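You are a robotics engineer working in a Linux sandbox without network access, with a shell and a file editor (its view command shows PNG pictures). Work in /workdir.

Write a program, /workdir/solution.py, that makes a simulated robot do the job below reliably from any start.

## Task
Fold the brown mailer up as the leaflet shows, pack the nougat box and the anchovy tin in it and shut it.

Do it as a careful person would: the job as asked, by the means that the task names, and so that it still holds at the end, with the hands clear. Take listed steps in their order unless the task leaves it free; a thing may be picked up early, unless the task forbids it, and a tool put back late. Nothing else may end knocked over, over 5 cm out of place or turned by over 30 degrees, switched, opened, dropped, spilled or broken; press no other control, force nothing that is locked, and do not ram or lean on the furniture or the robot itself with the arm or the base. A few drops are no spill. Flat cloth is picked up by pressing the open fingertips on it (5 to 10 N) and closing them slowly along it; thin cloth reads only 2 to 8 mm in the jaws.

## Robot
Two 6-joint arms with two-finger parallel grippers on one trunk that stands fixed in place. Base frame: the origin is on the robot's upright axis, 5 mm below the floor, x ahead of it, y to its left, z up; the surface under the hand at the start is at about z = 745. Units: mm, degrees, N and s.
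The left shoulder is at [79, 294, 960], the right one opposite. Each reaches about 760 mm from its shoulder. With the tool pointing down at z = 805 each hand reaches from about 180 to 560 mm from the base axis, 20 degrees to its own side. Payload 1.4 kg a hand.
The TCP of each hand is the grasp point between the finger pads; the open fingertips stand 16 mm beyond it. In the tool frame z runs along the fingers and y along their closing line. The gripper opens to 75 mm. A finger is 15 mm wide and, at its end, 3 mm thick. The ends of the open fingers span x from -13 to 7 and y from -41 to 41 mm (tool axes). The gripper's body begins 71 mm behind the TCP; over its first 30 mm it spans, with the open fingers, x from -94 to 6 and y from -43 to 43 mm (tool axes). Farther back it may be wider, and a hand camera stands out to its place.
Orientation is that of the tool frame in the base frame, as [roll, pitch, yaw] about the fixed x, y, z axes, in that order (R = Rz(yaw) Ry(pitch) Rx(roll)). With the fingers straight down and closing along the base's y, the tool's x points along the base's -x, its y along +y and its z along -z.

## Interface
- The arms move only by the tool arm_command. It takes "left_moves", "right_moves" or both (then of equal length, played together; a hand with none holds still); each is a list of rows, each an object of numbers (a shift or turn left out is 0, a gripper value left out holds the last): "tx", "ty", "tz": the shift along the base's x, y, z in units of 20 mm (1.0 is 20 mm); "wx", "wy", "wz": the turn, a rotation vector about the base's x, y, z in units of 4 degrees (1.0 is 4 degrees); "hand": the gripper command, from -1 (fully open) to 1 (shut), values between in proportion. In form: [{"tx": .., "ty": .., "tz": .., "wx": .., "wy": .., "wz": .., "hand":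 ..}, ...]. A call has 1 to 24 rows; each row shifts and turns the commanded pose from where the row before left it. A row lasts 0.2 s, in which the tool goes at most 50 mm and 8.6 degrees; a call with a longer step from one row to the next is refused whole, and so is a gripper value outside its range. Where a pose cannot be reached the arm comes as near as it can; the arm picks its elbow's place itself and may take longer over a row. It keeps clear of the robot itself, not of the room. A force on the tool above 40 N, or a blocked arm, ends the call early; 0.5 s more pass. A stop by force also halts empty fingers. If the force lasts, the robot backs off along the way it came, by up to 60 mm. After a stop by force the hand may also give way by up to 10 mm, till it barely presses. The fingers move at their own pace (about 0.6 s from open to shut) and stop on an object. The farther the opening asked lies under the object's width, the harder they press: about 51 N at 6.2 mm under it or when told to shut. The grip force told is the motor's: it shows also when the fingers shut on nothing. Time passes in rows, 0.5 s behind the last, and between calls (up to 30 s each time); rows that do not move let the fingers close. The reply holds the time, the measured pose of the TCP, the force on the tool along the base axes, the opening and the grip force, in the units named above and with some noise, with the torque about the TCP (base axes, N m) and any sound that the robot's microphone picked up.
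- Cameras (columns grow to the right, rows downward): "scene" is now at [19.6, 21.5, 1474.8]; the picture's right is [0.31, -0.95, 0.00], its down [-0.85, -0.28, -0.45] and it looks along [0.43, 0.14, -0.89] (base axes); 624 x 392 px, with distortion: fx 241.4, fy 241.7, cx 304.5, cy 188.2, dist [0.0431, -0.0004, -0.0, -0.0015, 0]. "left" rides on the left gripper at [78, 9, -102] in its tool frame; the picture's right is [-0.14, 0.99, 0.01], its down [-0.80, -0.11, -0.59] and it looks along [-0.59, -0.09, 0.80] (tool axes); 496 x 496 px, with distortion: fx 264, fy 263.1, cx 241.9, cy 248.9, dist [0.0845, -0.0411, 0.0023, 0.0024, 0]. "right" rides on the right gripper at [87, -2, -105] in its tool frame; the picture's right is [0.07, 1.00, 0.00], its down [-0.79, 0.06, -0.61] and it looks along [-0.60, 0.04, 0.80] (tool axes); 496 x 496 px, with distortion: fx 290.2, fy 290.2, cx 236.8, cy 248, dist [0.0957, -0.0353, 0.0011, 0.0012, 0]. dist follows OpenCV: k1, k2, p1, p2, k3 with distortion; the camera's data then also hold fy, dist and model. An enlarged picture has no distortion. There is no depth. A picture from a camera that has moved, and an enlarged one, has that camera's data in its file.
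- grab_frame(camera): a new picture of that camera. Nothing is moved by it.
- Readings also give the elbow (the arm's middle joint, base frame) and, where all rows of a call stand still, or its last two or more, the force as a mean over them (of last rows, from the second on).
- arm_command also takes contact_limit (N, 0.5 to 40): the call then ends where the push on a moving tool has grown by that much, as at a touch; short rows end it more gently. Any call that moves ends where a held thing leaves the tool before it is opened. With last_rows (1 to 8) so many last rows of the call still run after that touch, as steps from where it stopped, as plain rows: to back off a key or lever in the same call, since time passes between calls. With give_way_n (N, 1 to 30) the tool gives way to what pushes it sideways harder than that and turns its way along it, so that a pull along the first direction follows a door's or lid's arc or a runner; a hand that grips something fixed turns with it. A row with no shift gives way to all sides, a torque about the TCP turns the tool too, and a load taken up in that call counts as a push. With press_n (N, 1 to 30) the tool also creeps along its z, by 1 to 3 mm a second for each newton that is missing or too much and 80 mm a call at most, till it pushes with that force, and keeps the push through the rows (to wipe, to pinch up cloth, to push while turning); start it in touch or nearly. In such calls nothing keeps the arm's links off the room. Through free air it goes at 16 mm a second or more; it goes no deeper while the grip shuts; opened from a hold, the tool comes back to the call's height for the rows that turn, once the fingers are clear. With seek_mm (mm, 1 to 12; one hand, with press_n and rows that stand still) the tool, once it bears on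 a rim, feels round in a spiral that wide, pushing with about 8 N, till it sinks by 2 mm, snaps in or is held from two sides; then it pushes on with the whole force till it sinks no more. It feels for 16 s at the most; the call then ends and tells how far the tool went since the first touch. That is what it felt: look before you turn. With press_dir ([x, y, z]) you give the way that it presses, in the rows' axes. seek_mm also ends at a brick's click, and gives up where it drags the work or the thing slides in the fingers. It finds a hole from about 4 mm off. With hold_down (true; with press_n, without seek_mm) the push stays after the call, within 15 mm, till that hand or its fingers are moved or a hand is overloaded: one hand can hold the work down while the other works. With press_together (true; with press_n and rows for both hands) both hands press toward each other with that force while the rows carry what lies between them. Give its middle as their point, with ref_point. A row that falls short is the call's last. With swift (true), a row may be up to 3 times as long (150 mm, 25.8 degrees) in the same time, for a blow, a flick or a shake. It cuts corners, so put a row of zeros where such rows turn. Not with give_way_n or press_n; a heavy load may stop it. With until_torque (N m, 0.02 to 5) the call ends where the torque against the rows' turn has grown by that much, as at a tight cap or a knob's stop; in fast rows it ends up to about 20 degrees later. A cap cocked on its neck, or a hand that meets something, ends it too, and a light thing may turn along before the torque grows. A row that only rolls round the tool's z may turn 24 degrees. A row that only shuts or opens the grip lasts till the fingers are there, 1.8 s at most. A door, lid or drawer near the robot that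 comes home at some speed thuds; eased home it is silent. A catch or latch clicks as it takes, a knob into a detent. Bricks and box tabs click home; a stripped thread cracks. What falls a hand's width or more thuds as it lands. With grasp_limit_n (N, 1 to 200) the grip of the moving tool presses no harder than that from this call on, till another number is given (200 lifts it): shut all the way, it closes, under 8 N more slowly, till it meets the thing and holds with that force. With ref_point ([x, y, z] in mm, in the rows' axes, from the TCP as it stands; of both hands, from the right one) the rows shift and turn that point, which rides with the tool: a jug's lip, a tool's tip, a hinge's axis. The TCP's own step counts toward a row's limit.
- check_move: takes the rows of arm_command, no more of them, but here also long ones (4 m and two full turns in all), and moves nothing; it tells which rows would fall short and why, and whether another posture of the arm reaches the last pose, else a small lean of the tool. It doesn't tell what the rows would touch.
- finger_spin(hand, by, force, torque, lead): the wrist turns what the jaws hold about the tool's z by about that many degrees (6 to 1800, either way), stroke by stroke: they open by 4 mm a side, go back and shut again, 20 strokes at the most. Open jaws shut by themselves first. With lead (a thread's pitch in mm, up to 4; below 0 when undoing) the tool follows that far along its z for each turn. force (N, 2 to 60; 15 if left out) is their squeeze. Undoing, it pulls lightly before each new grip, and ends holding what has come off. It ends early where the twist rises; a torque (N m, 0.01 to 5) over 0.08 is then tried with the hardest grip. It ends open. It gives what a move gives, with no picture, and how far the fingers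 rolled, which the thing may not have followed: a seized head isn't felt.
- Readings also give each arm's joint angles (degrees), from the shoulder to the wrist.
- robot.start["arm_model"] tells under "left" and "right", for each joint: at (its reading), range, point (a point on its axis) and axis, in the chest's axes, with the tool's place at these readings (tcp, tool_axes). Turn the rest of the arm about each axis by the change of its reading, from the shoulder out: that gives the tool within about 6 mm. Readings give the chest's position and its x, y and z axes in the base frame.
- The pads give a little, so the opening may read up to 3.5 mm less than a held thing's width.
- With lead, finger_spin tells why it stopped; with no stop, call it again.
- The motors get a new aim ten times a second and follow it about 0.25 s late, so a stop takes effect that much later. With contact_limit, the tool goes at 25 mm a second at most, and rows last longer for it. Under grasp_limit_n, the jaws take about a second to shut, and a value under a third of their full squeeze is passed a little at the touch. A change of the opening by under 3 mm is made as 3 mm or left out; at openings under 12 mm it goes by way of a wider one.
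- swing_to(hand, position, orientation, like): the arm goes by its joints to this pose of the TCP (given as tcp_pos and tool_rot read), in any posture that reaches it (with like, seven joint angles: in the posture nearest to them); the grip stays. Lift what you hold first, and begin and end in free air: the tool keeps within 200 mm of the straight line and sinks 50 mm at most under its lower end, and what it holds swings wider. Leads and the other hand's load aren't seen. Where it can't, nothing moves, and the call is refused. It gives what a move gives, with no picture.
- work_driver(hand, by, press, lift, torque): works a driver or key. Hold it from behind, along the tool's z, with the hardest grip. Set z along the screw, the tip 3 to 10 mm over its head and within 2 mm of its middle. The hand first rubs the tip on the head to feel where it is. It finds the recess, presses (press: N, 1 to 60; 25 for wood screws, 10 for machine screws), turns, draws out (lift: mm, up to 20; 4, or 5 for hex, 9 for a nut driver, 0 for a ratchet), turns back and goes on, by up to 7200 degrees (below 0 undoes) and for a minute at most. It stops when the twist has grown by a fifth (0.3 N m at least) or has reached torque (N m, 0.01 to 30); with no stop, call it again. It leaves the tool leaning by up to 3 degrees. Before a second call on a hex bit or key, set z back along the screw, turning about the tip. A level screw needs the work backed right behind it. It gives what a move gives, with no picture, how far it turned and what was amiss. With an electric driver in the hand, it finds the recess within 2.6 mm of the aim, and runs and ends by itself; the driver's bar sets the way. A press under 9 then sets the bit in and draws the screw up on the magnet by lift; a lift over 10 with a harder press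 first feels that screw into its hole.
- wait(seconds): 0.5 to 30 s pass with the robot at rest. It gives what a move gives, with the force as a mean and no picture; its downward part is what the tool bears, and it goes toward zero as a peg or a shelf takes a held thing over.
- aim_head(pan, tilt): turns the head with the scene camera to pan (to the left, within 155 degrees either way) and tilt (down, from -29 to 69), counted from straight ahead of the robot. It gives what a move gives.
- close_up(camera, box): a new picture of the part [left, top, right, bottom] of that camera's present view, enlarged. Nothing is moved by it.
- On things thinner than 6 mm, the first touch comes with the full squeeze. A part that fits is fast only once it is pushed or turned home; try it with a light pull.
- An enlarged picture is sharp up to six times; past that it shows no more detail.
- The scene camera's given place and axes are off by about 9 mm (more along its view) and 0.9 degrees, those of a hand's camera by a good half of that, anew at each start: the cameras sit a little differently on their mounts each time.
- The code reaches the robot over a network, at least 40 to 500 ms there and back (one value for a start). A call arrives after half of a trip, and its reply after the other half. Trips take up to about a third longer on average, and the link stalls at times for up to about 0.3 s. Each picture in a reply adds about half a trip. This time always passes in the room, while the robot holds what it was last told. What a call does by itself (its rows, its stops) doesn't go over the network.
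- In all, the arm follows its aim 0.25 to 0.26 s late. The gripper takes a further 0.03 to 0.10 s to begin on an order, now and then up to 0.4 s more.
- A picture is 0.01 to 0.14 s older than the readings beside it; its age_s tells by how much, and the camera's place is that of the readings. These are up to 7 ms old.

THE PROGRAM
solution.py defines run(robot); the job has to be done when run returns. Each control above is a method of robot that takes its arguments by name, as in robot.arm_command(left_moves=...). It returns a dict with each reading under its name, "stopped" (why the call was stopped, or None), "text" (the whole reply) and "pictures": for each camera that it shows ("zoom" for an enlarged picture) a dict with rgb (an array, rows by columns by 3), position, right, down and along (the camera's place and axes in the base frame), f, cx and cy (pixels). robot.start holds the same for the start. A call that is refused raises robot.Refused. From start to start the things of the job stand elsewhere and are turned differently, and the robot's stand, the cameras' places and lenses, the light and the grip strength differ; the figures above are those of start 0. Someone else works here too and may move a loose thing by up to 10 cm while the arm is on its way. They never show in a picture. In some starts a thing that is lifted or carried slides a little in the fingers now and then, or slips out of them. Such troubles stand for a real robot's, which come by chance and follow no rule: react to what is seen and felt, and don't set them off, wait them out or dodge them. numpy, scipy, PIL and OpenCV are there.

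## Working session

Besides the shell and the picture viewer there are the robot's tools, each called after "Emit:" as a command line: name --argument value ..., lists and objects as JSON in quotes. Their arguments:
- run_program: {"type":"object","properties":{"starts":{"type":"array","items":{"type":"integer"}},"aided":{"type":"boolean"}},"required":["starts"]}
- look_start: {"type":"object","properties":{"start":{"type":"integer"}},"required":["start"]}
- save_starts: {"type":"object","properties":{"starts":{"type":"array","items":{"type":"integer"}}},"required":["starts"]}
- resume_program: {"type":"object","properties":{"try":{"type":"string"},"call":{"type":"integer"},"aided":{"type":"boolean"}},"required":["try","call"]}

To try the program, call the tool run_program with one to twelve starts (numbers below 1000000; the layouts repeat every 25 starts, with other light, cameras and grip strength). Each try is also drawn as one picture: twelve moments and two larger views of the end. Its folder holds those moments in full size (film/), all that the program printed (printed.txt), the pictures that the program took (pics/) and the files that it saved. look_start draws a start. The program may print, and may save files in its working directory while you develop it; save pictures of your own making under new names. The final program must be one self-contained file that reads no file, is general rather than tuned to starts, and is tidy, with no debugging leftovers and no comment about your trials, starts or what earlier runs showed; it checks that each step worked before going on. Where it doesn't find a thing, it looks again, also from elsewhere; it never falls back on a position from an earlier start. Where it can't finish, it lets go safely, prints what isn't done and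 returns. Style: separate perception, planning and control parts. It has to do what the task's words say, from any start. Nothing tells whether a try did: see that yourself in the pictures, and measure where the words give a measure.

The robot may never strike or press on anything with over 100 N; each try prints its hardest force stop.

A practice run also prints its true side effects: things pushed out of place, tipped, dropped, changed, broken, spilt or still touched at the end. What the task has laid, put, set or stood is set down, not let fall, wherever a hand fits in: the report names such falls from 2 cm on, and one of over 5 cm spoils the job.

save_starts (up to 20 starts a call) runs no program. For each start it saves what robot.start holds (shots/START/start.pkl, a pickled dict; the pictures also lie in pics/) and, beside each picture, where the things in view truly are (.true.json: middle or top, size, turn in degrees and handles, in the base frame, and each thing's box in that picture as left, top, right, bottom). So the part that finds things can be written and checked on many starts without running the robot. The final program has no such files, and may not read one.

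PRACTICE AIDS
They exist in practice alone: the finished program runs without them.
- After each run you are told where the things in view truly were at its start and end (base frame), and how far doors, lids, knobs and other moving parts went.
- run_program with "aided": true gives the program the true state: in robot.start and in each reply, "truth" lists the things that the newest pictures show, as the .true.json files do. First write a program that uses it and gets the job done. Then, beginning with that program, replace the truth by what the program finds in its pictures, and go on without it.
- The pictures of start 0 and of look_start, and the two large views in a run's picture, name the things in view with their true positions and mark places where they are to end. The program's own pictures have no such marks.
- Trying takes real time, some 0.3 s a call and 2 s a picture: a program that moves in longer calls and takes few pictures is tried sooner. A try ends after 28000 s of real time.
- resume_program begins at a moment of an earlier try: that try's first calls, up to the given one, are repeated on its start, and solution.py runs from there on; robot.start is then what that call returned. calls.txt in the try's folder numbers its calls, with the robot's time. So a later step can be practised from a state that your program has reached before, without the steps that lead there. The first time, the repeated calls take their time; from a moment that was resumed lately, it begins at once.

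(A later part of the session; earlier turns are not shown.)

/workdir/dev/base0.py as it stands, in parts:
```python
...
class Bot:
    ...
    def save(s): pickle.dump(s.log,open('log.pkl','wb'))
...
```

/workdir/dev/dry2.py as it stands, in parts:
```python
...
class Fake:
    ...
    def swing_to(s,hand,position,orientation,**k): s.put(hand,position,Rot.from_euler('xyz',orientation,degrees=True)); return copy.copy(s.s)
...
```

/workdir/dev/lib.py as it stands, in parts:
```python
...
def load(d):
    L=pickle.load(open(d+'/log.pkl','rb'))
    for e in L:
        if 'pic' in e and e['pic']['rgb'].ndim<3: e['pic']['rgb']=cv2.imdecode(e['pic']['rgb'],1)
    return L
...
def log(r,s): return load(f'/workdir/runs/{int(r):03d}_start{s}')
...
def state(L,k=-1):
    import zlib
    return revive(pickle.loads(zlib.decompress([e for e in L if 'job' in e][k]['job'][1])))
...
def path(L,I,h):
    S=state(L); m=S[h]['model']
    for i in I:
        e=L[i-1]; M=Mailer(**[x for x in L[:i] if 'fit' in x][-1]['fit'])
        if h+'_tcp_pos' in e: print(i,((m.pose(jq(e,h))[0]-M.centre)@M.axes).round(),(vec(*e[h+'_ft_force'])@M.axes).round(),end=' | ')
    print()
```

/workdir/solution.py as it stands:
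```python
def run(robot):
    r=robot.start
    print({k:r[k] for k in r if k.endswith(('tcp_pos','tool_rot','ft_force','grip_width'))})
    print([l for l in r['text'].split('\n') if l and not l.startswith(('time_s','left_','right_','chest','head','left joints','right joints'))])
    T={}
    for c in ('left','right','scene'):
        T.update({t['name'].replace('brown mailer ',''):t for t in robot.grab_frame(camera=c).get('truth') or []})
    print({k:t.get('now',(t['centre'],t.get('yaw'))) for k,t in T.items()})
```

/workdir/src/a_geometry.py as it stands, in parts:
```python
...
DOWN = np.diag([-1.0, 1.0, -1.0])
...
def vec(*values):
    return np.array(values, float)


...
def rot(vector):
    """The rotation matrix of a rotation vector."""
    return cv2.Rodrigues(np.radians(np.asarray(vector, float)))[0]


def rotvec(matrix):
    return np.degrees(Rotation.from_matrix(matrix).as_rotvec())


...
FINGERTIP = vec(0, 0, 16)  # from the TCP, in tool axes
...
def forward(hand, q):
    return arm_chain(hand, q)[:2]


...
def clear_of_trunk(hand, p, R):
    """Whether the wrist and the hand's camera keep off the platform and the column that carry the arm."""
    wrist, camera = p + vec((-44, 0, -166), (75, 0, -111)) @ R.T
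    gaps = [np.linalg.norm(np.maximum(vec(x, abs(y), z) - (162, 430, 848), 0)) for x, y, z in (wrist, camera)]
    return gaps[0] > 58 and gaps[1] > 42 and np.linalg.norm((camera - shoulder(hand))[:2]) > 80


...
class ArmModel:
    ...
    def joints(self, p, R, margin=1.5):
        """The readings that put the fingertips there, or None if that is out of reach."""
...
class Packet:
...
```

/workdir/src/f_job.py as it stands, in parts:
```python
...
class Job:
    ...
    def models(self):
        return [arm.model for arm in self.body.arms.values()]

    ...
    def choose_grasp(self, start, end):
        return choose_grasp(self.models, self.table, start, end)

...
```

Emit:
resume_program --try "082_start4919" --call 503 --aided true

```text
start 4919: the program crashed; ended at 943 s after 3 calls; force stops 2, the hardest at 40 N; side effects: parcel left front ear is still touched; parcel left back ear is still touched; parcel right roll is still touched; parcel right inner is still touched; picture: runs/085_start4919/film.png
truly, at the start (base frame, mm): brown mailer middle [410.0, -26.0, 736.0], turned -75.0 degrees; nougat box middle [436.0, 301.0, 743.0], turned -85.0 degrees; brown mailer inside top [413.0, -25.0, 737.0], turned -75.0 degrees; anchovy tin middle [386.0, -321.0, 744.0], turned -35.0 degrees; brown mailer left inner wall middle [359.0, 158.0, 736.0], turned to 0.0 degrees (shut 90.0, open 0.0); brown mailer left wall top middle [368.0, 126.0, 736.0], turned to 0.0 degrees (shut 90.0, open 0.0); brown mailer right front ear middle [360.0, -158.0, 736.0], turned to -0.0 degrees (shut 90.0, open 0.0); brown mailer left outer wall middle [377.0, 93.0, 736.0], turned to -0.0 degrees (shut 90.0, open 0.0); brown mailer right outer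 wall middle [442.0, -146.0, 736.0], turned to -0.0 degrees (shut 90.0, open 0.0); brown mailer right wall top middle [451.0, -178.0, 736.0], turned to -0.0 degrees (shut 90.0, open 0.0); brown mailer left back ear middle [459.0, 105.0, 736.0], turned to 0.0 degrees (shut 90.0, open 0.0); brown mailer left front ear middle [299.0, 61.0, 736.0], turned to -0.0 degrees (shut 90.0, open 0.0); brown mailer right inner wall middle [460.0, -210.0, 736.0], turned to 0.0 degrees (shut 90.0, open 0.0); brown mailer front wall middle [328.0, -49.0, 736.0], turned to 0.0 degrees (shut 90.0, open 0.0); brown mailer right back ear middle [520.0, -114.0, 736.0], turned to -0.0 degrees (shut 90.0, open 0.0); brown mailer left lid wing middle [544.0, 119.0, 736.0], turned to 0.0 degrees (shut 90.0, open 0.0)
truly, at the end (base frame, mm): brown mailer middle [413.0, 49.0, 736.0], turned -87.0 degrees; nougat box middle [588.0, 429.0, 743.0], turned 91.0 degrees; brown mailer inside top [417.0, 49.0, 737.0], turned -87.0 degrees; brown mailer right wall top middle [418.0, -40.0, 798.0], turned to 71.7 degrees (shut 90.0, open 0.0); brown mailer left back ear middle [438.0, 140.0, 765.0], turned to 92.4 degrees (shut 90.0, open 0.0); brown mailer left front ear middle [375.0, 136.0, 766.0], turned to 92.6 degrees (shut 90.0, open 0.0); brown mailer left outer wall middle [405.0, 173.0, 736.0], turned to 0.8 degrees (shut 90.0, open 0.0); brown mailer right outer wall middle [418.0, -44.0, 766.0], turned to 91.0 degrees (shut 90.0, open 0.0); brown mailer right inner wall middle [416.0, -8.0, 807.0], turned to 1.1 degrees (shut 90.0, open 0.0); brown mailer right back ear middle [449.0, -32.0, 765.0], turned to 107.7 degrees (shut 90.0, open 0.0); brown mailer right front ear middle [385.0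, -37.0, 766.0], turned to 102.9 degrees (shut 90.0, open 0.0); brown mailer left wall top middle [403.0, 207.0, 736.0], turned to 0.0 degrees (shut 90.0, open 0.0); brown mailer right lid wing middle [508.0, -50.0, 837.0], turned to 0.1 degrees (shut 90.0, open 0.0); brown mailer front wall middle [357.0, 46.0, 766.0], turned to 86.3 degrees (shut 90.0, open 0.0); brown mailer back wall middle [467.0, 52.0, 766.0], turned to 89.3 degrees (shut 90.0, open 0.0); brown mailer left inner wall middle [401.0, 240.0, 737.0], turned to -0.0 degrees (shut 90.0, open 0.0)
truly, parts that move: brown mailer left inner wall turns from 90 (shut) to 0 (open) degrees: 0 at the start, 0 to 0 on the way, -0 at the end; brown mailer left wall top turns from 90 (shut) to 0 (open) degrees: 0 at the start, 0 to 0 on the way, 0 at the end; brown mailer right front ear turns from 90 (shut) to 0 (open) degrees: -0 at the start, -75.4 to 145 on the way, 102.9 at the end; brown mailer left outer wall turns from 90 (shut) to 0 (open) degrees: -0 at the start, -0 to 2.4 on the way, 0.8 at the end; brown mailer right outer wall turns from 90 (shut) to 0 (open) degrees: -0 at the start, -0 to 91 on the way, 91 at the end; brown mailer right wall top turns from 90 (shut) to 0 (open) degrees: -0 at the start, -0.6 to 71.7 on the way, 71.7 at the end; brown mailer left back ear turns from 90 (shut) to 0 (open) degrees: 0 at the start, -70.1 to 147.8 on the way, 92.4 at the end; brown mailer left front ear turns from 90 (shut) to 0 (open) degrees: -0 at the start, -75.4 to 149.6 on the way, 92.6 at the end
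{'left_tcp_pos': [402.5, 124.4, 760.1], 'left_tool_rot': [-178.8, 32.0, -173.7], 'left_ft_force': [-1.1, 3.7, 13.0], 'left_grip_width': 2.7, 'right_tcp_pos': [427.5, -51.6, 817.9], 'right_tool_rot': [177.1, 26.8, 174.9], 'right_ft_force': [-1.7, -12.4, 8.1], 'right_grip_width': 45.2}
['stops so far: 2, the hardest at 40 N']
Traceback (most recent call last):
  File "solution.py", line 8, in run
    print({k:t.get('now',(t['centre'],t.get('yaw'))) for k,t in T.items()})
                          ~^^^^^^^^^^
KeyError: 'centre'
```

```bash
cd /workdir; grep -h "^SAW" runs/083_start4713/out.txt | cut -c1-170; echo; for f in runs/0[5678]*/out.txt; do python3 - $f <<'E'
import re,sys
for l in open(sys.argv[1]):
    m=re.match(r'SAW #\d+ (\w+) \[(.*?)\] (-?\d+) -> (None|\(\[(\S+), (\S+)\], (-?\d+)\))',l)
    if m and (m[4]=='None' or abs(complex(float(m[5]),float(m[6])))>15): print(sys.argv[1][5:-8],l[:150].strip())
E
done; grep -h "lid138\|tuck112\|both159\|home170" runs/07[59]*/out.txt runs/083*/out.txt | cut -c1-110 | awk '{$3="";$4="";print}' | grep -v home170 | head -70
```

```text
SAW #97 nou [294.2 -338.5 734.5] 99 -> ([-1.2, -6.0], 1) c0.68 true ([298.0, -346.0, 743.0], 99.0, 0) right p15 [279 270] w12
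SAW #119 nou [290. -430. 734.5] 90 -> ([3.0, 7.5], -1) c0.56 true ([296.0, -431.0, 743.0], 89.0, 0)
SAW #125 anc [504.4 336.1 734.5] 20 -> ([-3.6, 0.3], 0) c0.65 true ([515.0, 331.0, 744.0], 19.0, 0) left p15 [20 0] w13
SAW #147 anc [545. 410. 734.5] 0 -> ([6.0, -2.5], 0) c0.63 true ([562.0, 401.0, 744.0], -1.0, 0)
SAW #685 nou [293. -422.5 734.5] 89 -> ([-3.5, -10.5], 0) c0.77 true ([296.0, -431.0, 743.0], 89.0, 0) right p15 [269. -0.] w12
SAW #708 nou [413.4 11.3 737.5] -0 -> ([2.0, 1.5], 0) c0.70 true ([423.0, 7.0, 746.0], 179.0, 0)
SAW #715 anc [551. 407.5 734.5] 0 -> ([-5.5, 3.0], 0) c0.65 true ([562.0, 401.0, 744.0], -1.0, 0) left p15 [0. -0.] w13
SAW #737 anc [413.6 10.7 754.5] -0 -> ([5.0, 1.5], -1) c0.73 true ([426.0, 7.0, 764.0], -1.0, 0)

057_start29 SAW #121 anc [381.4 -195.5 731.1] 120 -> ([-52.0, 10.7], -1) c0.50 true ([324.0, -173.0, 743.0], 121.0, 0) right p15 [300 300] w12
059_start31 SAW #134 anc [385.5 -97.2 741.8] 12 -> None c0.04 true ([539.0, 365.0, 750.0], -10.0, 0) left p15 [12 0] w13
059_start31 SAW #155 anc [531.6 368.8 741.8] 170 -> ([-33.1, 18.9], -14) c0.58 true ([504.0, 386.0, 750.0], -24.0, 0) left p15 [350 330] w13
064_start29 SAW #267 nou [415. 7.6 733.9] -1 -> ([-17.5, -2.5], 0) c0.36 true ([395.0, 10.0, 744.0], 0.0, 0)
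066_start26 SAW #701 nou [417.9 10.7 743.5] -1 -> None c0.13 true ([419.0, 17.0, 754.0], 179.0, 0)
066_start26 SAW #707 nou [486. 562.8 740.5] 60 -> None c0.09 true ([419.0, 17.0, 754.0], 179.0, 0) left p15 [60. -1.] w12
066_start26 SAW #728 nou [486. 562.8 740.5] 60 -> None c0.09 true ([419.0, 17.0, 754.0], 179.0, 0) left p15 [60. -1.] w12
066_start26 SAW #749 nou [486. 562.8 740.5] 60 -> None c0.08 true ([419.0, 17.0, 754.0], 179.0, 0) left p15 [60. -1.] w12
066_start31 SAW #680 nou [229.5 604.5 742.9] 1 -> None c0.25 true ([257.0, 524.0, 750.0], 1.0, 0) left p15 [1. 0.] w13
066_start31 SAW #712 nou [410.4 6.5 745.9] 0 -> None c0.30 true ([414.0, 4.0, 753.0], 0.0, 0)
066_start31 SAW #717 nou [250.8 525.1 742.9] 1 -> None c0.00 true ([414.0, 4.0, 753.0], 0.0, 0) left p15 [1. 0.] w13
066_start31 SAW #737 nou [250.8 525.1 742.9] 1 -> None c0.00 true ([414.0, 4.0, 753.0], 0.0, 0) left p15 [1. 0.] w13
066_start35 SAW #146 anc [470. -400. 737.4] 0 -> ([16.5, 14.5], 0) c0.61 true ([490.0, -379.0, 749.0], 1.0, 0)
066_start38 SAW #137 anc [500.6 336. 734.3] 20 -> ([51.9, -31.1], -7) c0.44 true ([570.0, 298.0, 744.0], 12.0, 0) left p15 [20 0] w13
066_start38 SAW #704 nou [414. 8.3 737.3] -0 -> None c0.11 true ([422.0, 3.0, 746.0], 180.0, 0)
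066_start38 SAW #709 nou [288.5 -433. 734.3] 90 -> None c0.07 true ([422.0, 3.0, 746.0], 180.0, 0) right p15 [270. -0.] w12
066_start38 SAW #731 nou [288.5 -433. 734.3] 90 -> None c0.07 true ([422.0, 3.0, 746.0], 180.0, 0) right p15 [270. -0.] w12
066_start38 SAW #752 nou [288.5 -433. 734.3] 90 -> None c0.07 true ([422.0, 3.0, 746.0], 180.0, 0) right p15 [270. -0.] w12
068_start60 SAW #146 anc [470. -400. 739.7] 0 -> ([12.0, 12.5], 0) c0.58 true ([486.0, -381.0, 749.0], 0.0, 0)
068_start60 SAW #724 anc [482. -387.5 739.7] 0 -> ([-14.5, -10.5], 0) c0.61 true ([486.0, -381.0, 749.0], 0.0, 0) right p15 [0. -0.] w13
068_start60 SAW #732 anc [481.6 -387.5 739.7] 0 -> ([-14.0, -10.0], 0) c0.59 true ([486.0, -381.0, 749.0], 0.0, 0) right p15 [0. -0.] w13
068_start60 SAW #740 anc [482. -387.5 739.7] 0 -> ([-14.0, -9.5], 0) c0.61 true ([486.0, -381.0, 749.0], 0.0, 0) right p15 [0. -0.] w13
068_start60 SAW #748 anc [481.7 -387.7 739.7] 0 -> ([-14.0, -9.5], 0) c0.61 true ([486.0, -381.0, 749.0], 0.0, 0) right p15 [0. -0.] w13
068_start60 SAW #757 anc [481.7 -387.7 739.7] 0 -> ([-13.5, -9.5], 0) c0.61 true ([486.0, -381.0, 749.0], 0.0, 0) right p15 [0. -0.] w13
068_start60 SAW #765 anc [482. -387.7 739.7] 0 -> ([-14.0, -9.5], 0) c0.59 true ([486.0, -381.0, 749.0], 0.0, 0) right p15 [0. -0.] w13
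068_start60 SAW #773 anc [481.7 -387.7 739.7] 0 -> ([-14.0, -10.0], 0) c0.61 true ([486.0, -381.0, 749.0], 0.0, 0) right p15 [0. -0.] w13
068_start60 SAW #781 anc [481.6 -387.5 739.7] 0 -> ([-13.5, -9.0], 0) c0.61 true ([486.0, -381.0, 749.0], 0.0, 0) right p15 [0. -0.] w13
068_start60 SAW #790 anc [482. -387.7 739.7] 0 -> ([-14.5, -9.5], 0) c0.61 true ([486.0, -381.0, 749.0], 0.0, 0) right p15 [0. -0.] w13
068_start60 SAW #798 anc [482. -387.7 739.7] 0 -> ([-14.0, -9.5], 0) c0.61 true ([486.0, -381.0, 749.0], 0.0, 0) right p15 [0. -0.] w13
068_start60 SAW #806 anc [481.7 -387.7 739.7] 0 -> ([-14.0, -9.5], 0) c0.61 true ([486.0, -381.0, 749.0], 0.0, 0) right p15 [0. -0.] w13
068_start60 SAW #814 anc [481.7 -387.7 739.7] 0 -> ([-14.0, -9.0], 0) c0.61 true ([486.0, -381.0, 749.0], 0.0, 0) right p15 [0. -0.] w13
068_start60 SAW #823 anc [481.7 -387.7 739.7] 0 -> ([-13.5, -9.0], 0) c0.62 true ([486.0, -381.0, 749.0], 0.0, 0) right p15 [0. -0.] w13
068_start60 SAW #831 anc [481.7 -387.7 739.7] 0 -> ([-14.0, -9.5], 0) c0.59 true ([486.0, -381.0, 749.0], 0.0, 0) right p15 [0. -0.] w13
068_start60 SAW #839 anc [482. -387.7 739.7] 0 -> ([-14.0, -9.0], 0) c0.61 true ([486.0, -381.0, 749.0], 0.0, 0) right p15 [0. -0.] w13
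068_start60 SAW #847 anc [481.6 -387.5 739.7] 0 -> ([-14.0, -9.5], 0) c0.59 true ([486.0, -381.0, 749.0], 0.0, 0) right p15 [0. -0.] w13
068_start60 SAW #856 anc [481.7 -387.7 739.7] 0 -> ([-14.0, -9.0], 0) c0.61 true ([486.0, -381.0, 749.0], 0.0, 0) right p15 [0. -0.] w13
068_start60 SAW #864 anc [481.7 -387.7 739.7] 0 -> ([-14.0, -10.0], 0) c0.59 true ([486.0, -381.0, 749.0], 0.0, 0) right p15 [0. -0.] w13
068_start60 SAW #872 anc [481.7 -387.7 739.7] 0 -> ([-14.0, -9.5], 0) c0.60 true ([486.0, -381.0, 749.0], 0.0, 0) right p15 [0. -0.] w13
068_start60 SAW #880 anc [481.7 -387.7 739.7] 0 -> ([-14.5, -9.0], 0) c0.62 true ([486.0, -381.0, 749.0], 0.0, 0) right p15 [0. -0.] w13
069_start75 SAW #634 anc [385. -393.5 744.9] 0 -> None c0.32 true ([342.0, -484.0, 755.0], 5.0, 0) right p15 [0. -1.] w13
069_start85 SAW #146 anc [470. -400. 737.9] 0 -> ([9.0, 12.5], 1) c0.63 true ([478.0, -388.0, 749.0], 0.0, 0)
069_start85 SAW #639 anc [479. -387.5 737.9] 1 -> ([-12.5, -10.0], -1) c0.63 true ([478.0, -388.0, 749.0], 0.0, 0) right p15 [1. -1.] w13
070_start96 SAW #124 anc [506.7 363.8 734.8] 19 -> ([-82.4, -11.7], -3) c0.34 true ([434.0, 346.0, 746.0], -164.0, 0) left p15 [19 30] w13
070_start97 SAW #720 nou [548.5 -333.1 735.1] 60 -> ([-19.0, 69.9], 0) c0.53 true ([533.0, -252.0, 746.0], -121.0, 0) right p15 [60. 0.] w12
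075_start2000 SAW #125 anc [391.9 -286.1 745.6] 10 -> ([-46.3, -58.9], -3) c0.55 true ([336.0, -347.0, 755.0], 7.0, 0) right p15 [10 0] w13
075_start2408 SAW #125 anc [471.4 -244.4 736.9] 171 -> ([67.4, 14.1], 1) c0.53 true ([523.0, -222.0, 747.0], -7.0, 0) right p15 [351 0] w13
075_start2408 SAW #129 anc [538.8 -230.3 736.9] 172 -> ([-19.4, 7.0], 1) c0.57 true ([523.0, -222.0, 747.0], -7.0, 0) right p15 [352 0] w13
079_start2000 SAW #140 anc [388.9 -290.6 745.9] 10 -> ([-0.4, -21.6], 3) c0.53 true ([381.0, -315.0, 755.0], 12.0, 0) right p15 [10 0] w13
. lid138   l e[2 -3 4] F[0 -1 -1] w0.0 | 411 3 0 bw=91 fw=90 l=41
. tuck112   r e[-1 1 3] F[0 2 -1] w0.0 | 412 5 0 l=43 t=112
. both159   r e[-1 0 1] F[0 2 0] w0.0 | 412 5 0 l=62
. lid138   l e[3 -4 5] F[0 -1 -1] w0.0 | 403 0 0 bw=91 l=42
. tuck112   r e[3 -2 2] F[0 2 -1] w0.0 | 403 0 0 t=112
. both159   r e[2 -2 -1] F[0 2 0] w0.0 | 403 0 0 l=64 t=114
. lid138   l e[4 -2 4] F[0 -1 -1] w0.0 | 437 8 0 bw=91 l=41
. tuck112   r e[2 -2 2] F[0 2 -1] w0.0 | 437 8 0 t=112
. both159   r e[0 -3 -1] F[0 2 0] w0.0 | 437 8 0 l=63 t=114
. lid138   l e[1 -4 4] F[0 -1 -1] w0.0 | 413 5 1 fw=90 l=43
. tuck112   r e[1 -1 2] F[0 2 -1] w0.0 | 413 5 1 t=111
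. both159   r e[-1 -3 -2] F[0 2 0] w0.0 | 413 5 1 l=66
. lid138   l e[0 -4 4] F[0 -1 -1] w0.0 | 408 9 1 fw=90 l=41
. tuck112   r e[2 -1 -1] F[0 2 -1] w0.0 | 408 10 1 t=114
. both159   r e[-1 -1 -2] F[0 2 0] w0.0 | 408 10 1 l=63
. lid138   l e[-1 -4 6] F[0 -1 -1] w0.0 | 409 5 -1 l=40
. tuck112   r e[2 2 0] F[0 2 -1] w0.0 | 410 8 0 l=43 t=113
. both159   r e[0 0 -2] F[0 2 0] w0.0 | 410 8 0 l=64
. lid138   l e[2 -3 3] F[0 -1 -1] w0.0 | 415 3 0 l=41
. tuck112   r e[-1 -3 -1] F[0 2 -1] w0.0 | 415 3 0 t=114
. both159   r e[0 -3 -1] F[0 2 0] w0.0 | 415 3 0 l=62
. lid138   l e[2 -4 3] F[0 -1 -1] w0.2 | 405 1 0 bw=91 l=43
. tuck112   r e[1 -3 -1] F[0 2 -1] w0.0 | 406 2 0 t=113
. both159   r e[1 -1 -2] F[0 2 0] w0.0 | 406 2 0 l=66 t=115
. lid138   l e[3 -5 6] F[0 -1 -1] w0.0 | 435 9 0 l=42
. tuck112   r e[4 -1 -2] F[0 2 -1] w0.0 | 435 9 0 t=114
. both159   r e[1 -1 -4] F[0 2 0] w0.0 | 435 9 0 l=63
. lid138   l e[3 -2 5] F[0 -1 -1] w0.0 | 428 1 1 bw=91 l=39
. tuck112   r e[-1 -3 0] F[0 2 -1] w0.0 | 428 1 1 l=41 t=115
. both159   r e[-1 -3 0] F[0 2 0] w0.0 | 428 1 1 l=62
. lid138   l e[2 -4 6] F[0 -1 -1] w0.0 | 428 17 1 l=44
. tuck112   r e[3 0 0] F[0 2 -1] w0.0 | 428 17 1 t=112
. both159   r e[1 -1 -2] F[0 2 0] w0.0 | 428 17 1 l=66 t=113
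. lid138   l e[-1 -4 2] F[0 -1 -1] w0.0 | 408 7 0 bw=91 l=44
. tuck112   r e[0 0 0] F[0 2 -1] w0.0 | 409 9 0 l=47 t=109
. both159   r e[0 0 -1] F[0 2 0] w0.0 | 409 9 0 l=66
. lid138   l e[1 -3 4] F[0 -1 -1] w0.0 | 407 0 -1 bw=91 l=42
. tuck112   r e[0 0 1] F[0 2 -1] w0.0 | 407 0 -1 l=43 t=113
. both159   r e[-1 0 1] F[0 2 0] w0.0 | 407 1 -1 l=65
. lid138   l e[-1 -3 3] F[0 -1 -1] w0.0 | 416 0 0 l=43
. tuck112   r e[-1 -2 -1] F[0 2 -1] w0.0 | 416 0 0 t=115
. both159   r e[-2 -1 -3] F[0 2 0] w0.0 | 416 0 0 l=64
. lid138   l e[0 -5 6] F[0 -1 -1] w0.0 | 412 10 1 bw=91 l=42
. tuck112   r e[2 -1 2] F[0 2 -1] w0.0 | 412 12 1 l=44 t=111
. both159   r e[0 -2 -2] F[0 2 0] w0.0 | 412 12 1 l=65
. lid138   l e[-1 -1 6] F[0 -1 -1] w0.0 | 421 2 -1 l=39
. tuck112   r e[-1 0 1] F[0 2 -1] w0.0 | 421 2 -1 t=115
. both159   r e[1 -2 -2] F[0 2 0] w0.0 | 421 3 -1 l=61
```

```bash
cd /workdir; python3 - <<'E'
import sys; sys.path.insert(0,'dev')
from lib import *
S=state(log(83,4713)); models=[S['left']['model'],S['right']['model']]; T=S['job']['table']
print(models[1].offsets,models[1].shift)
for x in (195,200,205,210,220,230):
    p=Packet('nougat box',vec(x,-405,734.5),87); w,g=choose_grasp(models,T,p,Packet('nougat box',vec(413,10,737.5),0)); way=g.way(p,0); q=models[1].joints(way.p,way.R)
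    print(x,w,g,q, q is not None and forward('right',q)[0])
E
cat src/a_geometry.py > solution.py; cat >> solution.py <<'E'

import pickle
def run(robot):
    robot.swing_to(hand='left',position=[290,350,950],orientation=[180,0,180])
    robot.swing_to(hand='right',position=[290,-240,950],orientation=[180,0,180])
    P0=vec(290,-240,950); out=[]; shown=0
    def rows(*poses):
        p0,R0=P0,DOWN; r=[]
        for p,R in poses:
            r.append(dict(zip(("tx","ty","tz","wx","wy","wz"),map(float,(*(p-p0)/20,*rotvec(R@R0.T)/4))))); p0,R0=p,R
        return r
    for y in (-406,-300,-180,-470):
      for yaw,pitch in ((270,15),(270,0),(270,29),(300,15),(300,0),(330,0),(0,0),(90,15),(60,8),(240,15)):
        for z in (730,745,785):
            R=rot(yaw*Z)@rot(-pitch*Y)@DOWN; lo,hi=150,310; txt=''
            for _ in range(6):
                x=(lo+hi)/2; p=vec(x,y,z)-R@FINGERTIP
                t=robot.check_move(right_moves=rows((vec(330,y,880),R),(vec(330,*p[1:]),R),(p,R)))['text']
                bad='short' in t and 'row 3' in t or 'row 3' in t
                if shown<5 and y==-406: print(x,t[:420]); shown+=1
                if bad: lo=x; txt=t
                else: hi=x
                out.append((x,y,z,yaw,pitch,t))
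    pickle.dump(out,open('chk.pkl','wb'))
E
```

```text
[ 0.2 -0.7  0.1 -1.1  0.9 -3.1] [-6.9 -1.9  0.8]
195 10.447664043757056 Grasp(hand='right', pitch=0, yaws=[267, 0]) [-46.7  14.3 151.2  15.8  -0.9 -43.4] [ 195.  -402.7  753.7]
200 11.947664043757056 Grasp(hand='right', pitch=15, yaws=[267, 0]) [-34.    7.  159.2   7.2 -13.6 -55.2] [ 200.6 -399.4  753. ]
205 11.947664043757056 Grasp(hand='right', pitch=15, yaws=[267, 0]) [-33.1   7.8 158.2   7.6 -13.7 -56.1] [ 205.6 -399.5  753. ]
210 11.947664043757056 Grasp(hand='right', pitch=15, yaws=[267, 0]) [-32.3   8.5 157.2   8.  -13.8 -57. ] [ 210.6 -399.6  753. ]
220 11.947664043757056 Grasp(hand='right', pitch=15, yaws=[267, 0]) [-30.7  10.1 155.1   8.9 -14.  -58.6] [ 220.6 -399.8  753. ]
230 11.947664043757056 Grasp(hand='right', pitch=15, yaws=[267, 0]) [-29.2  11.5 153.    9.9 -14.2 -60. ] [ 230.7 -399.9  753. ]
```

Emit:
run_program --starts '[4713]' --aided true

```text
start 4713: the program ran to its end; ended at 227 s after 722 calls; force stops 0; side effects: none; picture: runs/086_start4713/film.png
truly, at the start (base frame, mm): brown mailer middle [470.0, 102.0, 736.0], turned 143.0 degrees; nougat box middle [298.0, -346.0, 743.0], turned 99.0 degrees; brown mailer inside top [468.0, 99.0, 737.0], turned 143.0 degrees; anchovy tin middle [515.0, 331.0, 744.0], turned 19.0 degrees; brown mailer tuck flap middle [322.0, -95.0, 736.0], turned to -0.0 degrees (shut 90.0, open 0.0); brown mailer lid middle [370.0, -32.0, 736.0], turned to -0.0 degrees (shut 90.0, open 0.0); brown mailer right lid wing middle [286.0, 30.0, 736.0], turned to 0.0 degrees (shut 90.0, open 0.0); brown mailer left lid wing middle [453.0, -95.0, 736.0], turned to 0.0 degrees (shut 90.0, open 0.0); brown mailer back wall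 middle [419.0, 34.0, 736.0], turned to -0.0 degrees (shut 90.0, open 0.0); brown mailer right back ear middle [329.0, 104.0, 736.0], turned to -0.0 degrees (shut 90.0, open 0.0); brown mailer left back ear middle [511.0, -32.0, 736.0], turned to 0.0 degrees (shut 90.0, open 0.0); brown mailer right outer wall middle [371.0, 177.0, 736.0], turned to -0.0 degrees (shut 90.0, open 0.0); brown mailer left outer wall middle [569.0, 28.0, 736.0], turned to -0.0 degrees (shut 90.0, open 0.0); brown mailer right wall top middle [344.0, 197.0, 736.0], turned to 0.0 degrees (shut 90.0, open 0.0); brown mailer left wall top middle [597.0, 8.0, 736.0], turned to 0.0 degrees (shut 90.0, open 0.0); brown mailer right inner wall middle [317.0, 217.0, 736.0], turned to 0.0 degrees (shut 90.0, open 0.0)
truly, at the end (base frame, mm): brown mailer middle [470.0, 102.0, 736.0], turned 143.0 degrees; nougat box middle [298.0, -346.0, 743.0], turned 99.0 degrees; brown mailer inside top [468.0, 99.0, 737.0], turned 143.0 degrees; anchovy tin middle [515.0, 331.0, 744.0], turned 19.0 degrees; brown mailer right inner wall middle [317.0, 217.0, 736.0], turned to 0.0 degrees (shut 90.0, open 0.0); brown mailer tuck flap middle [322.0, -95.0, 736.0], turned to -0.0 degrees (shut 90.0, open 0.0); brown mailer right wall top middle [344.0, 197.0, 736.0], turned to 0.0 degrees (shut 90.0, open 0.0); brown mailer right front ear middle [429.0, 237.0, 736.0], turned to -0.0 degrees (shut 90.0, open 0.0); brown mailer right outer wall middle [371.0, 177.0, 736.0], turned to -0.0 degrees (shut 90.0, open 0.0); brown mailer left lid wing middle [453.0, -95.0, 736.0], turned to 0.0 degrees (shut 90.0, open 0.0); brown mailer lid middle [370.0, -32.0, 736.0], turned to -0.0 degrees (shut 90.0, open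 0.0); mailer leaflet middle [511.0, -433.0, 867.0], turned -119.0 degrees; brown mailer right back ear middle [329.0, 104.0, 736.0], turned to -0.0 degrees (shut 90.0, open 0.0); brown mailer right lid wing middle [286.0, 30.0, 736.0], turned to 0.0 degrees (shut 90.0, open 0.0); brown mailer front wall middle [521.0, 170.0, 736.0], turned to 0.0 degrees (shut 90.0, open 0.0); brown mailer back wall middle [419.0, 34.0, 736.0], turned to -0.0 degrees (shut 90.0, open 0.0)
truly, parts that move: brown mailer tuck flap turns from 90 (shut) to 0 (open) degrees: -0 at the start, -0 to -0 on the way, -0 at the end; brown mailer lid turns from 90 (shut) to 0 (open) degrees: -0 at the start, -0 to -0 on the way, -0 at the end; brown mailer right lid wing turns from 90 (shut) to 0 (open) degrees: 0 at the start, 0 to 0 on the way, 0 at the end; brown mailer left lid wing turns from 90 (shut) to 0 (open) degrees: 0 at the start, 0 to 0 on the way, 0 at the end; brown mailer back wall turns from 90 (shut) to 0 (open) degrees: -0 at the start, -0 to -0 on the way, -0 at the end; brown mailer right back ear turns from 90 (shut) to 0 (open) degrees: -0 at the start, -0 to -0 on the way, -0 at the end; brown mailer left back ear turns from 90 (shut) to 0 (open) degrees: 0 at the start, 0 to 0 on the way, 0 at the end; brown mailer right outer wall turns from 90 (shut) to 0 (open) degrees: -0 at the start, -0 to -0 on the way, -0 at the end
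230.0 every row is in reach
190.0 right hand would fall short: row 3 (row 3: the arm would meet the robot's body; short by 38.0 mm and 0.0 degrees; no clear posture reaches the last pose from here)
210.0 right hand would fall short: row 3 (row 3: the arm would meet the robot's body; short by 18.0 mm and 0.0 degrees; no clear posture reaches the last pose from here; it does with the tool turned by [0.0, 29.0, -8.0] degrees about the base axes)
220.0 right hand would fall short: row 3 (row 3: the arm would meet the robot's body; short by 8.0 mm and 0.0 degrees; no clear posture reaches the last pose from here; it does with the tool turned by [0.0, 14.0, -4.0] degrees about the base axes)
225.0 every row is in reach
```

```bash
cd /workdir; cat > dev/chk.py <<'E'
import sys; sys.path.insert(0,'/workdir/dev')
from lib import *
import collections
O=pickle.load(open('/workdir/runs/086_start4713/chk.pkl','rb'))
G=collections.defaultdict(list)
for x,y,z,yaw,pitch,t in O: G[y,yaw,pitch,z].append((x,t))
def mine(y,yaw,pitch,z):
    R=rot(yaw*Z)@rot(-pitch*Y)@DOWN
    for x in range(310,140,-1):
        if not clear_of_trunk('right',vec(x,y,z)-R@FINGERTIP,R): return x
    return 0
rows=collections.defaultdict(str)
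for (y,yaw,pitch,z),v in G.items():
    ok=[x for x,t in v if 'every row' in t]; bad=[(x,t) for x,t in v if 'every row' not in t]
    why=max(bad)[1] if bad else ''
    rows[yaw,pitch]+=(' |' if z==730 else '')+f" {min(ok or [999]):.0f}{'b' if 'body' in why else 'J' if why else ''}({mine(y,yaw,pitch,z)})"
for k,v in rows.items(): print(k,v)
E
python3 dev/chk.py; sed -n '/^class Table/,/^def /p' src/b_perception.py
```

```text
(270, 15)  | 225b(203) 225b(203) 228b(173) | 225b(203) 225b(203) 225b(173) | 295J(203) 295J(203) 295J(173) | 185b(203) 185b(203) 152(173)
(270, 0)  | 225b(203) 225b(196) 228b(0) | 225b(203) 225b(196) 228b(0) | 225b(203) 225b(196) 228b(0) | 185b(203) 152(196) 152(0)
(270, 29)  | 225b(203) 225b(203) 228b(202) | 225b(203) 225b(203) 225b(202) | 999J(203) 999J(203) 999J(202) | 225b(203) 225b(203) 228b(202)
(300, 15)  | 248b(256) 248b(256) 228b(226) | 248b(256) 248b(256) 228b(226) | 248b(256) 248b(256) 228b(226) | 248b(256) 248b(256) 162b(226)
(300, 0)  | 225b(240) 220b(233) 220b(166) | 225b(240) 220b(233) 220b(144) | 225b(240) 220b(233) 220b(0) | 225b(240) 152(233) 152(0)
(330, 0)  | 250b(267) 185b(261) 152(166) | 250b(267) 198b(261) 198b(195) | 250b(267) 198b(261) 198b(0) | 245b(267) 152(261) 152(0)
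(0, 0)  | 258b(278) 170b(271) 170b(0) | 258b(278) 205b(271) 215b(215) | 258b(278) 178b(271) 170b(0) | 170b(246) 170b(0) 170b(0)
(90, 15)  | 268J(0) 268J(0) 268J(0) | 225b(204) 225b(203) 225b(173) | 225b(204) 225b(203) 228b(173) | 999J(0) 999J(0) 999J(0)
(60, 8)  | 225b(0) 225b(0) 225b(0) | 225b(249) 225b(248) 225b(0) | 225b(249) 225b(248) 225b(175) | 212b(0) 212b(0) 210b(0)
(240, 15)  | 250b(151) 250b(151) 235b(0) | 999J(151) 999J(151) 999J(0) | 999J(151) 999J(151) 999J(0) | 212b(151) 212b(151) 212b(0)
class Table:
    """The speckled top: how far it reaches, and what stands on it or beside it."""

    def __init__(self, views, mailer):
        self.height = mailer.centre[2] - CARD / 2
        self.grid = grid = Grid(vec(470, 0, self.height), (780, 1400), 5)
        speckle, brown = np.zeros((2, *grid.points.shape[:2]), np.float32)
        for view in views:
            light = view.rgb.mean(axis=2)
            shown = view.shows(view.project(grid.points))
            speckle[shown] = grid.picture(view, ndimage.median_filter(blur(abs(blur(light, 1) - blur(light, 2.5)), 1), 13))[shown]
            brown[shown] = grid.picture(view, tint(blur(view.rgb, 2), 0, 2))[shown]
        blank = grow(grid.mask(mailer.outlines()), 3)
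        ring = grow(blank, 6) & ~blank
        level = speckle / np.median(speckle[ring])
        bare = (level > 0.5) & (level < 2.3) & (abs(brown - np.median(brown[ring])) < 0.13)
        parts, _ = ndimage.label(grow(~grow(~(bare | blank), 4), 4))
        self.open = parts == np.bincount(parts[blank]).argmax()
        hull = cv2.convexHull(np.argwhere(grow(~grow(~self.open | blank, 3), 3))[:, ::-1].astype(np.int32))
        self.top = fill(np.zeros(blank.shape, np.uint8), [hull], 1) > 0
        self.depth = self.signed_distance(self.top)
        spots = grid.points[self.open]
        self.backward = min(map(heading, range(-45, 46)), key=lambda direction: np.ptp(spots @ direction))
        self.back = max(spots @ self.backward)
        self.clear_of([])

    def signed_distance(self, mask):
        return self.grid.cell * np.float32(ndimage.distance_transform_edt(mask) - ndimage.distance_transform_edt(~mask))

    def clear_of(self, packets):
        """Takes all that is not open table, save these packets and the air in front of the table, for an obstacle."""
        self.open |= grow(self.grid.mask([packet.rim for packet in packets]), 5)
        in_front = np.cumsum(self.depth > 40, axis=1) == 0
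        in_front &= ~in_front[:, -1:] & (self.grid.points[..., 0] > 110)
        self.distance = self.signed_distance(~grow(~grow(self.open | in_front, 6), 6))

    def lookup(self, image, points):
        return ndimage.map_coordinates(image, self.grid.pixels(np.atleast_2d(points)).T[::-1], order=1, mode="nearest").T

    def support(self, points):
        """How far points lie inside the table's edge."""
        return self.lookup(self.depth, points)

    def room(self, points):
        """How far points lie from the nearest obstacle."""
        return self.lookup(self.distance, points)

    def headroom(self, points):
        """The same for points in the air. The leaflet leans away, but a sill juts out over the table's back edge."""
        return np.minimum(self.room(points) + 0.45 * (points[..., 2] - self.height), self.back - points @ self.backward - 30)


# --- The mailer's edges in a picture

class Blank:
    """Points along the panels' outlines, and a raster that tells which panel lies where."""
    grid = Grid(vec(0, 80, 0), (470, 420), 0.5)

    def __init__(self):
        self.labels = np.full(self.grid.points.shape[:2], -1, np.int32)
        rows = []
        for index, panel in enumerate(PANELS.values()):
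            self.labels[self.grid.mask([panel.outline])] = index
            for a, b in zip(panel.outline, np.roll(panel.outline, -1, 0)):
                count = int(np.linalg.norm(b - a) / 4.5)
                rows += [(index, a + (i + 0.5) / count * (b - a), np.cross(unit(b - a), Z)) for i in range(count)]
        self.panel, self.point, self.normal = map(np.array, zip(*rows))
        neighbour = self.label_at(self.point + 0.8 * self.normal)
        self.crease = np.where(neighbour < 0, 0, np.maximum(neighbour, self.panel))  # 0 for a cut edge
        self.carries = np.array([[name in carried_by(crease) for crease in CREASES] for name in PANELS])

    def label_at(self, points):
        x, y = np.moveaxis(np.clip(self.grid.pixels(points) + 0.5, 0, vec(*self.labels.shape[::-1]) - 1).astype(int), -1, 0)
        return self.labels[y, x]


BLANK = Blank()
PLATFORM_SHADE = 215  # up to this x the robot's own platform hides the table from the head


@dataclass
class Edges:
    """Points on the mailer's visible edges."""
    panel: np.ndarray
    point: np.ndarray
    pixel: np.ndarray
    across: np.ndarray  # the direction across the edge in the picture, away from the panel
    gain: np.ndarray  # pixels in that direction for each mm along x, y and z
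    length: np.ndarray
    fluted: np.ndarray  # the cut through the card's flutes is seen
    outer: np.ndarray  # there is no card beyond it

    @property
    def share(self):
        """The lengths, shared out where several edges fall on one line in the picture."""
        pairs = cKDTree(self.pixel).query_pairs(9, output_type="ndarray")
        i, j = np.r_[pairs, pairs[:, ::-1]].T
        apart = self.pixel[j] - self.pixel[i]
        near = (1 - np.linalg.norm(apart, axis=1) / 9) * np.exp(-(np.sum(apart * self.across[i], axis=1) / 4.5) ** 2)
        return self.length / np.maximum(1, (self.length + np.bincount(i, near * self.length[j], len(self.length))) / 9)


class CardPicture:
    """What a view shows of brown card, and how well a state of the mailer fits that."""

    def __init__(self, view, mailer, table=None):
        self.view = view
        rgb = blur(view.rgb, 1.0)
        brown = tint(blur(rgb, 1.5), 0, 2)
        near = grow(self.silhouette(mailer), 30) & (rgb.max(axis=2) > 30)
        split = brown[near].mean()
        for _ in range(4):
            split = (np.median(brown[near & (brown <= split)]) + np.median(brown[near & (brown >= split)])) / 2
        grey = np.median(rgb[near & (brown <= split)], axis=0)
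        warmth = rgb[..., 0] - rgb[..., 2] * grey[0] / grey[2]
        warmth /= np.median(warmth[near & (brown >= split)])
        light = blur(view.rgb[..., 0] + view.rgb[..., 1], 0.6)
        zigzag = np.sqrt(np.maximum(cv2.cornerMinEigenVal(light / np.median(light[near & (brown >= split)]), 3), 0))
        self.card, self.screened = np.float32(brown > split - 0.05), np.zeros_like(brown)
        if table:
            below = view.on_level(table.height)
            self.card[(table.support(below) < 0) | (table.room(below) < 0)] = 0.5
            self.screened[below[..., 0] < PLATFORM_SHADE] = 1
        on_card = np.clip(4 * blur(warmth, 2), 0, 1)
        shading = np.gradient(np.log(blur(light, 0.9) + 40))[::-1]
        self.features = [*np.gradient(warmth)[::-1], *(on_card * feature for feature in (*shading, blur(zigzag, 1.2)))]

    def silhouette(self, mailer):
        outlines = [self.view.project(outline) for outline in mailer.outlines()]
        return fill(np.zeros(self.view.rgb.shape[:2], np.uint8), outlines, 1)

    def edges(self, mailer, silhouette=None):
        """The points on the edges of the mailer that this view would show."""
        view, own = self.view, BLANK.panel
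        R, t = map(np.array, zip(*mailer.placements().values()))
        middle = np.einsum("nij,nj->ni", R[own], BLANK.point) + t[own]
        outward = np.einsum("nij,nj->ni", R[own], BLANK.normal)
        sight = (view.p - middle) / np.linalg.norm(view.p - middle, axis=1, keepdims=True)
        face = np.sign(np.sum(R[own, :, 2] * sight, axis=1))
        bend = face * vec(0, *(mailer.angles[name] for name in CREASES))[BLANK.crease]
        cut_seen = (BLANK.crease == 0) * np.sum(outward * sight, axis=1)
        fluted = (cut_seen > 0.55) & (abs(BLANK.normal[:, 1]) > 0.8)
        lit_cut = (cut_seen > 0) * np.clip(1.5 * outward[:, 2], 0, 1)
        point = middle + CARD / 2 * ((face * np.where(fluted, 0, 1 - 2 * lit_cut))[:, None] * R[own, :, 2]
                                     - np.clip(bend / 90, -0.7, 1)[:, None] * outward)
        pixel = view.project(point)
        along = view.project(point + np.cross(R[own, :, 2], outward)) - pixel
        length = np.linalg.norm(along, axis=1) + 1e-9
        across = along[:, ::-1] * (1, -1) / length[:, None]
        across *= np.sign(np.sum(across * (view.project(point + outward) - pixel), axis=1))[:, None]
        rows = view.K @ view.R.T
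        gain = (across @ rows[:2] - np.sum(across * pixel, axis=1)[:, None] * rows[2]) / ((point - view.p) @ rows[2])[:, None]

        eye, local = (view.p - t)[:, None] @ R, (point + 4 * sight - t[:, None]) @ R
        index, hidden = np.arange(len(R))[:, None], np.zeros(len(own), bool)
        for level in (-CARD / 2, CARD / 2):
            share = (eye[..., 2] - level) / (eye[..., 2] - local[..., 2] + 1e-9)
            hit = BLANK.label_at(eye + share[..., None] * (local - eye)) == index
            hidden |= np.any(hit & (share > 0) & (share < 1) & (index != own), axis=0)
        keep = ~hidden & view.shows(pixel) & ((BLANK.crease == 0) | (abs(bend) > 35))
        silhouette = self.silhouette(mailer) if silhouette is None else silhouette
        beyond = sample(silhouette, pixel[:, None] + vec(3.5, 6)[:, None] * across[:, None])
        slit = (BLANK.crease == 0) & (abs(BLANK.point[:, 1]) < 58) & (abs(BLANK.point[:, 1]) > 55) & beyond.any(axis=1)
        keep &= (fluted | ~slit) & (sample(self.screened, pixel[None])[0] == 0)
        return Edges(*(a[keep] for a in (own, point, pixel, across, gain, 4.5 * length, fluted, ~beyond.any(axis=1))))

    def response(self, edges, offsets):
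        """How much the picture looks like each edge, at these offsets across it. A clear edge gives 1 or more."""
        pixels = edges.pixel[:, None] + offsets[:, None] * edges.across[:, None]
        values = np.dstack([sample(feature, pixels) for feature in self.features])
        drop = -np.sum(values[..., :2] * edges.across[:, None], axis=2)
        step = abs(np.sum(values[..., 2:4] * edges.across[:, None], axis=2))
        return np.where(edges.fluted[:, None], values[..., 4] / 0.07, np.where(edges.outer[:, None], drop / 0.1, step / 0.06))

    def locate(self, edges, reach):
        """The offset of the best match for each edge, and a weight for it."""
        offsets = np.arange(-reach - 1, reach + 1.1, 0.5)
        response = self.response(edges, offsets)
        best = np.argmax(response * (1 - 0.5 * (offsets / (reach + 1)) ** 2), axis=1)
        inner = np.clip(best, 1, len(offsets) - 2)
        a, b, c = (response[np.arange(len(best)), inner + i] for i in (-1, 0, 1))
        fraction = np.clip(0.25 * (a - c) / np.minimum(a - 2 * b + c, -1e-6), -0.7, 0.7)
        return offsets[inner] + fraction, (best == inner) * np.clip(1.5 * b - 0.5, 0, 1) * np.where(edges.outer | edges.fluted, 1, 0.3)

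    def support(self, edges):
        return np.clip(self.response(edges, vec(-1.4, 0, 1.4)).max(axis=1), 0, 1)

    def score(self, mailer):
        """The length of the edges that the picture bears out, and the card that the silhouette covers."""
        silhouette = self.silhouette(mailer)
        edges = self.edges(mailer, silhouette)
        covered = cv2.countNonZero(silhouette) * (2 * cv2.mean(self.card, silhouette)[0] - 1)
        return np.sum(edges.share * (self.support(edges) - 0.6)) + covered / 12


def robust_step(slopes, offsets, weights, scale, spreads, errors):
```

```bash
cd /workdir; ls runs/085_start4919/pics | tail -6; python3 - <<'E'
from PIL import Image
import glob
fs=sorted(glob.glob('/workdir/runs/085_start4919/pics/*.png'))[-3:]
m=Image.new('RGB',(1400,700))
for k,f in enumerate([f for f in fs if 'scene' not in f]): m.paste(Image.open(f).convert('RGB').rotate(180).resize((700,700)),(700*k,0))
m.save('/workdir/dev/m.png')
E
```

```text
560_left.json
560_left.png
561_right.json
561_right.png
562_scene.json
562_scene.png
```

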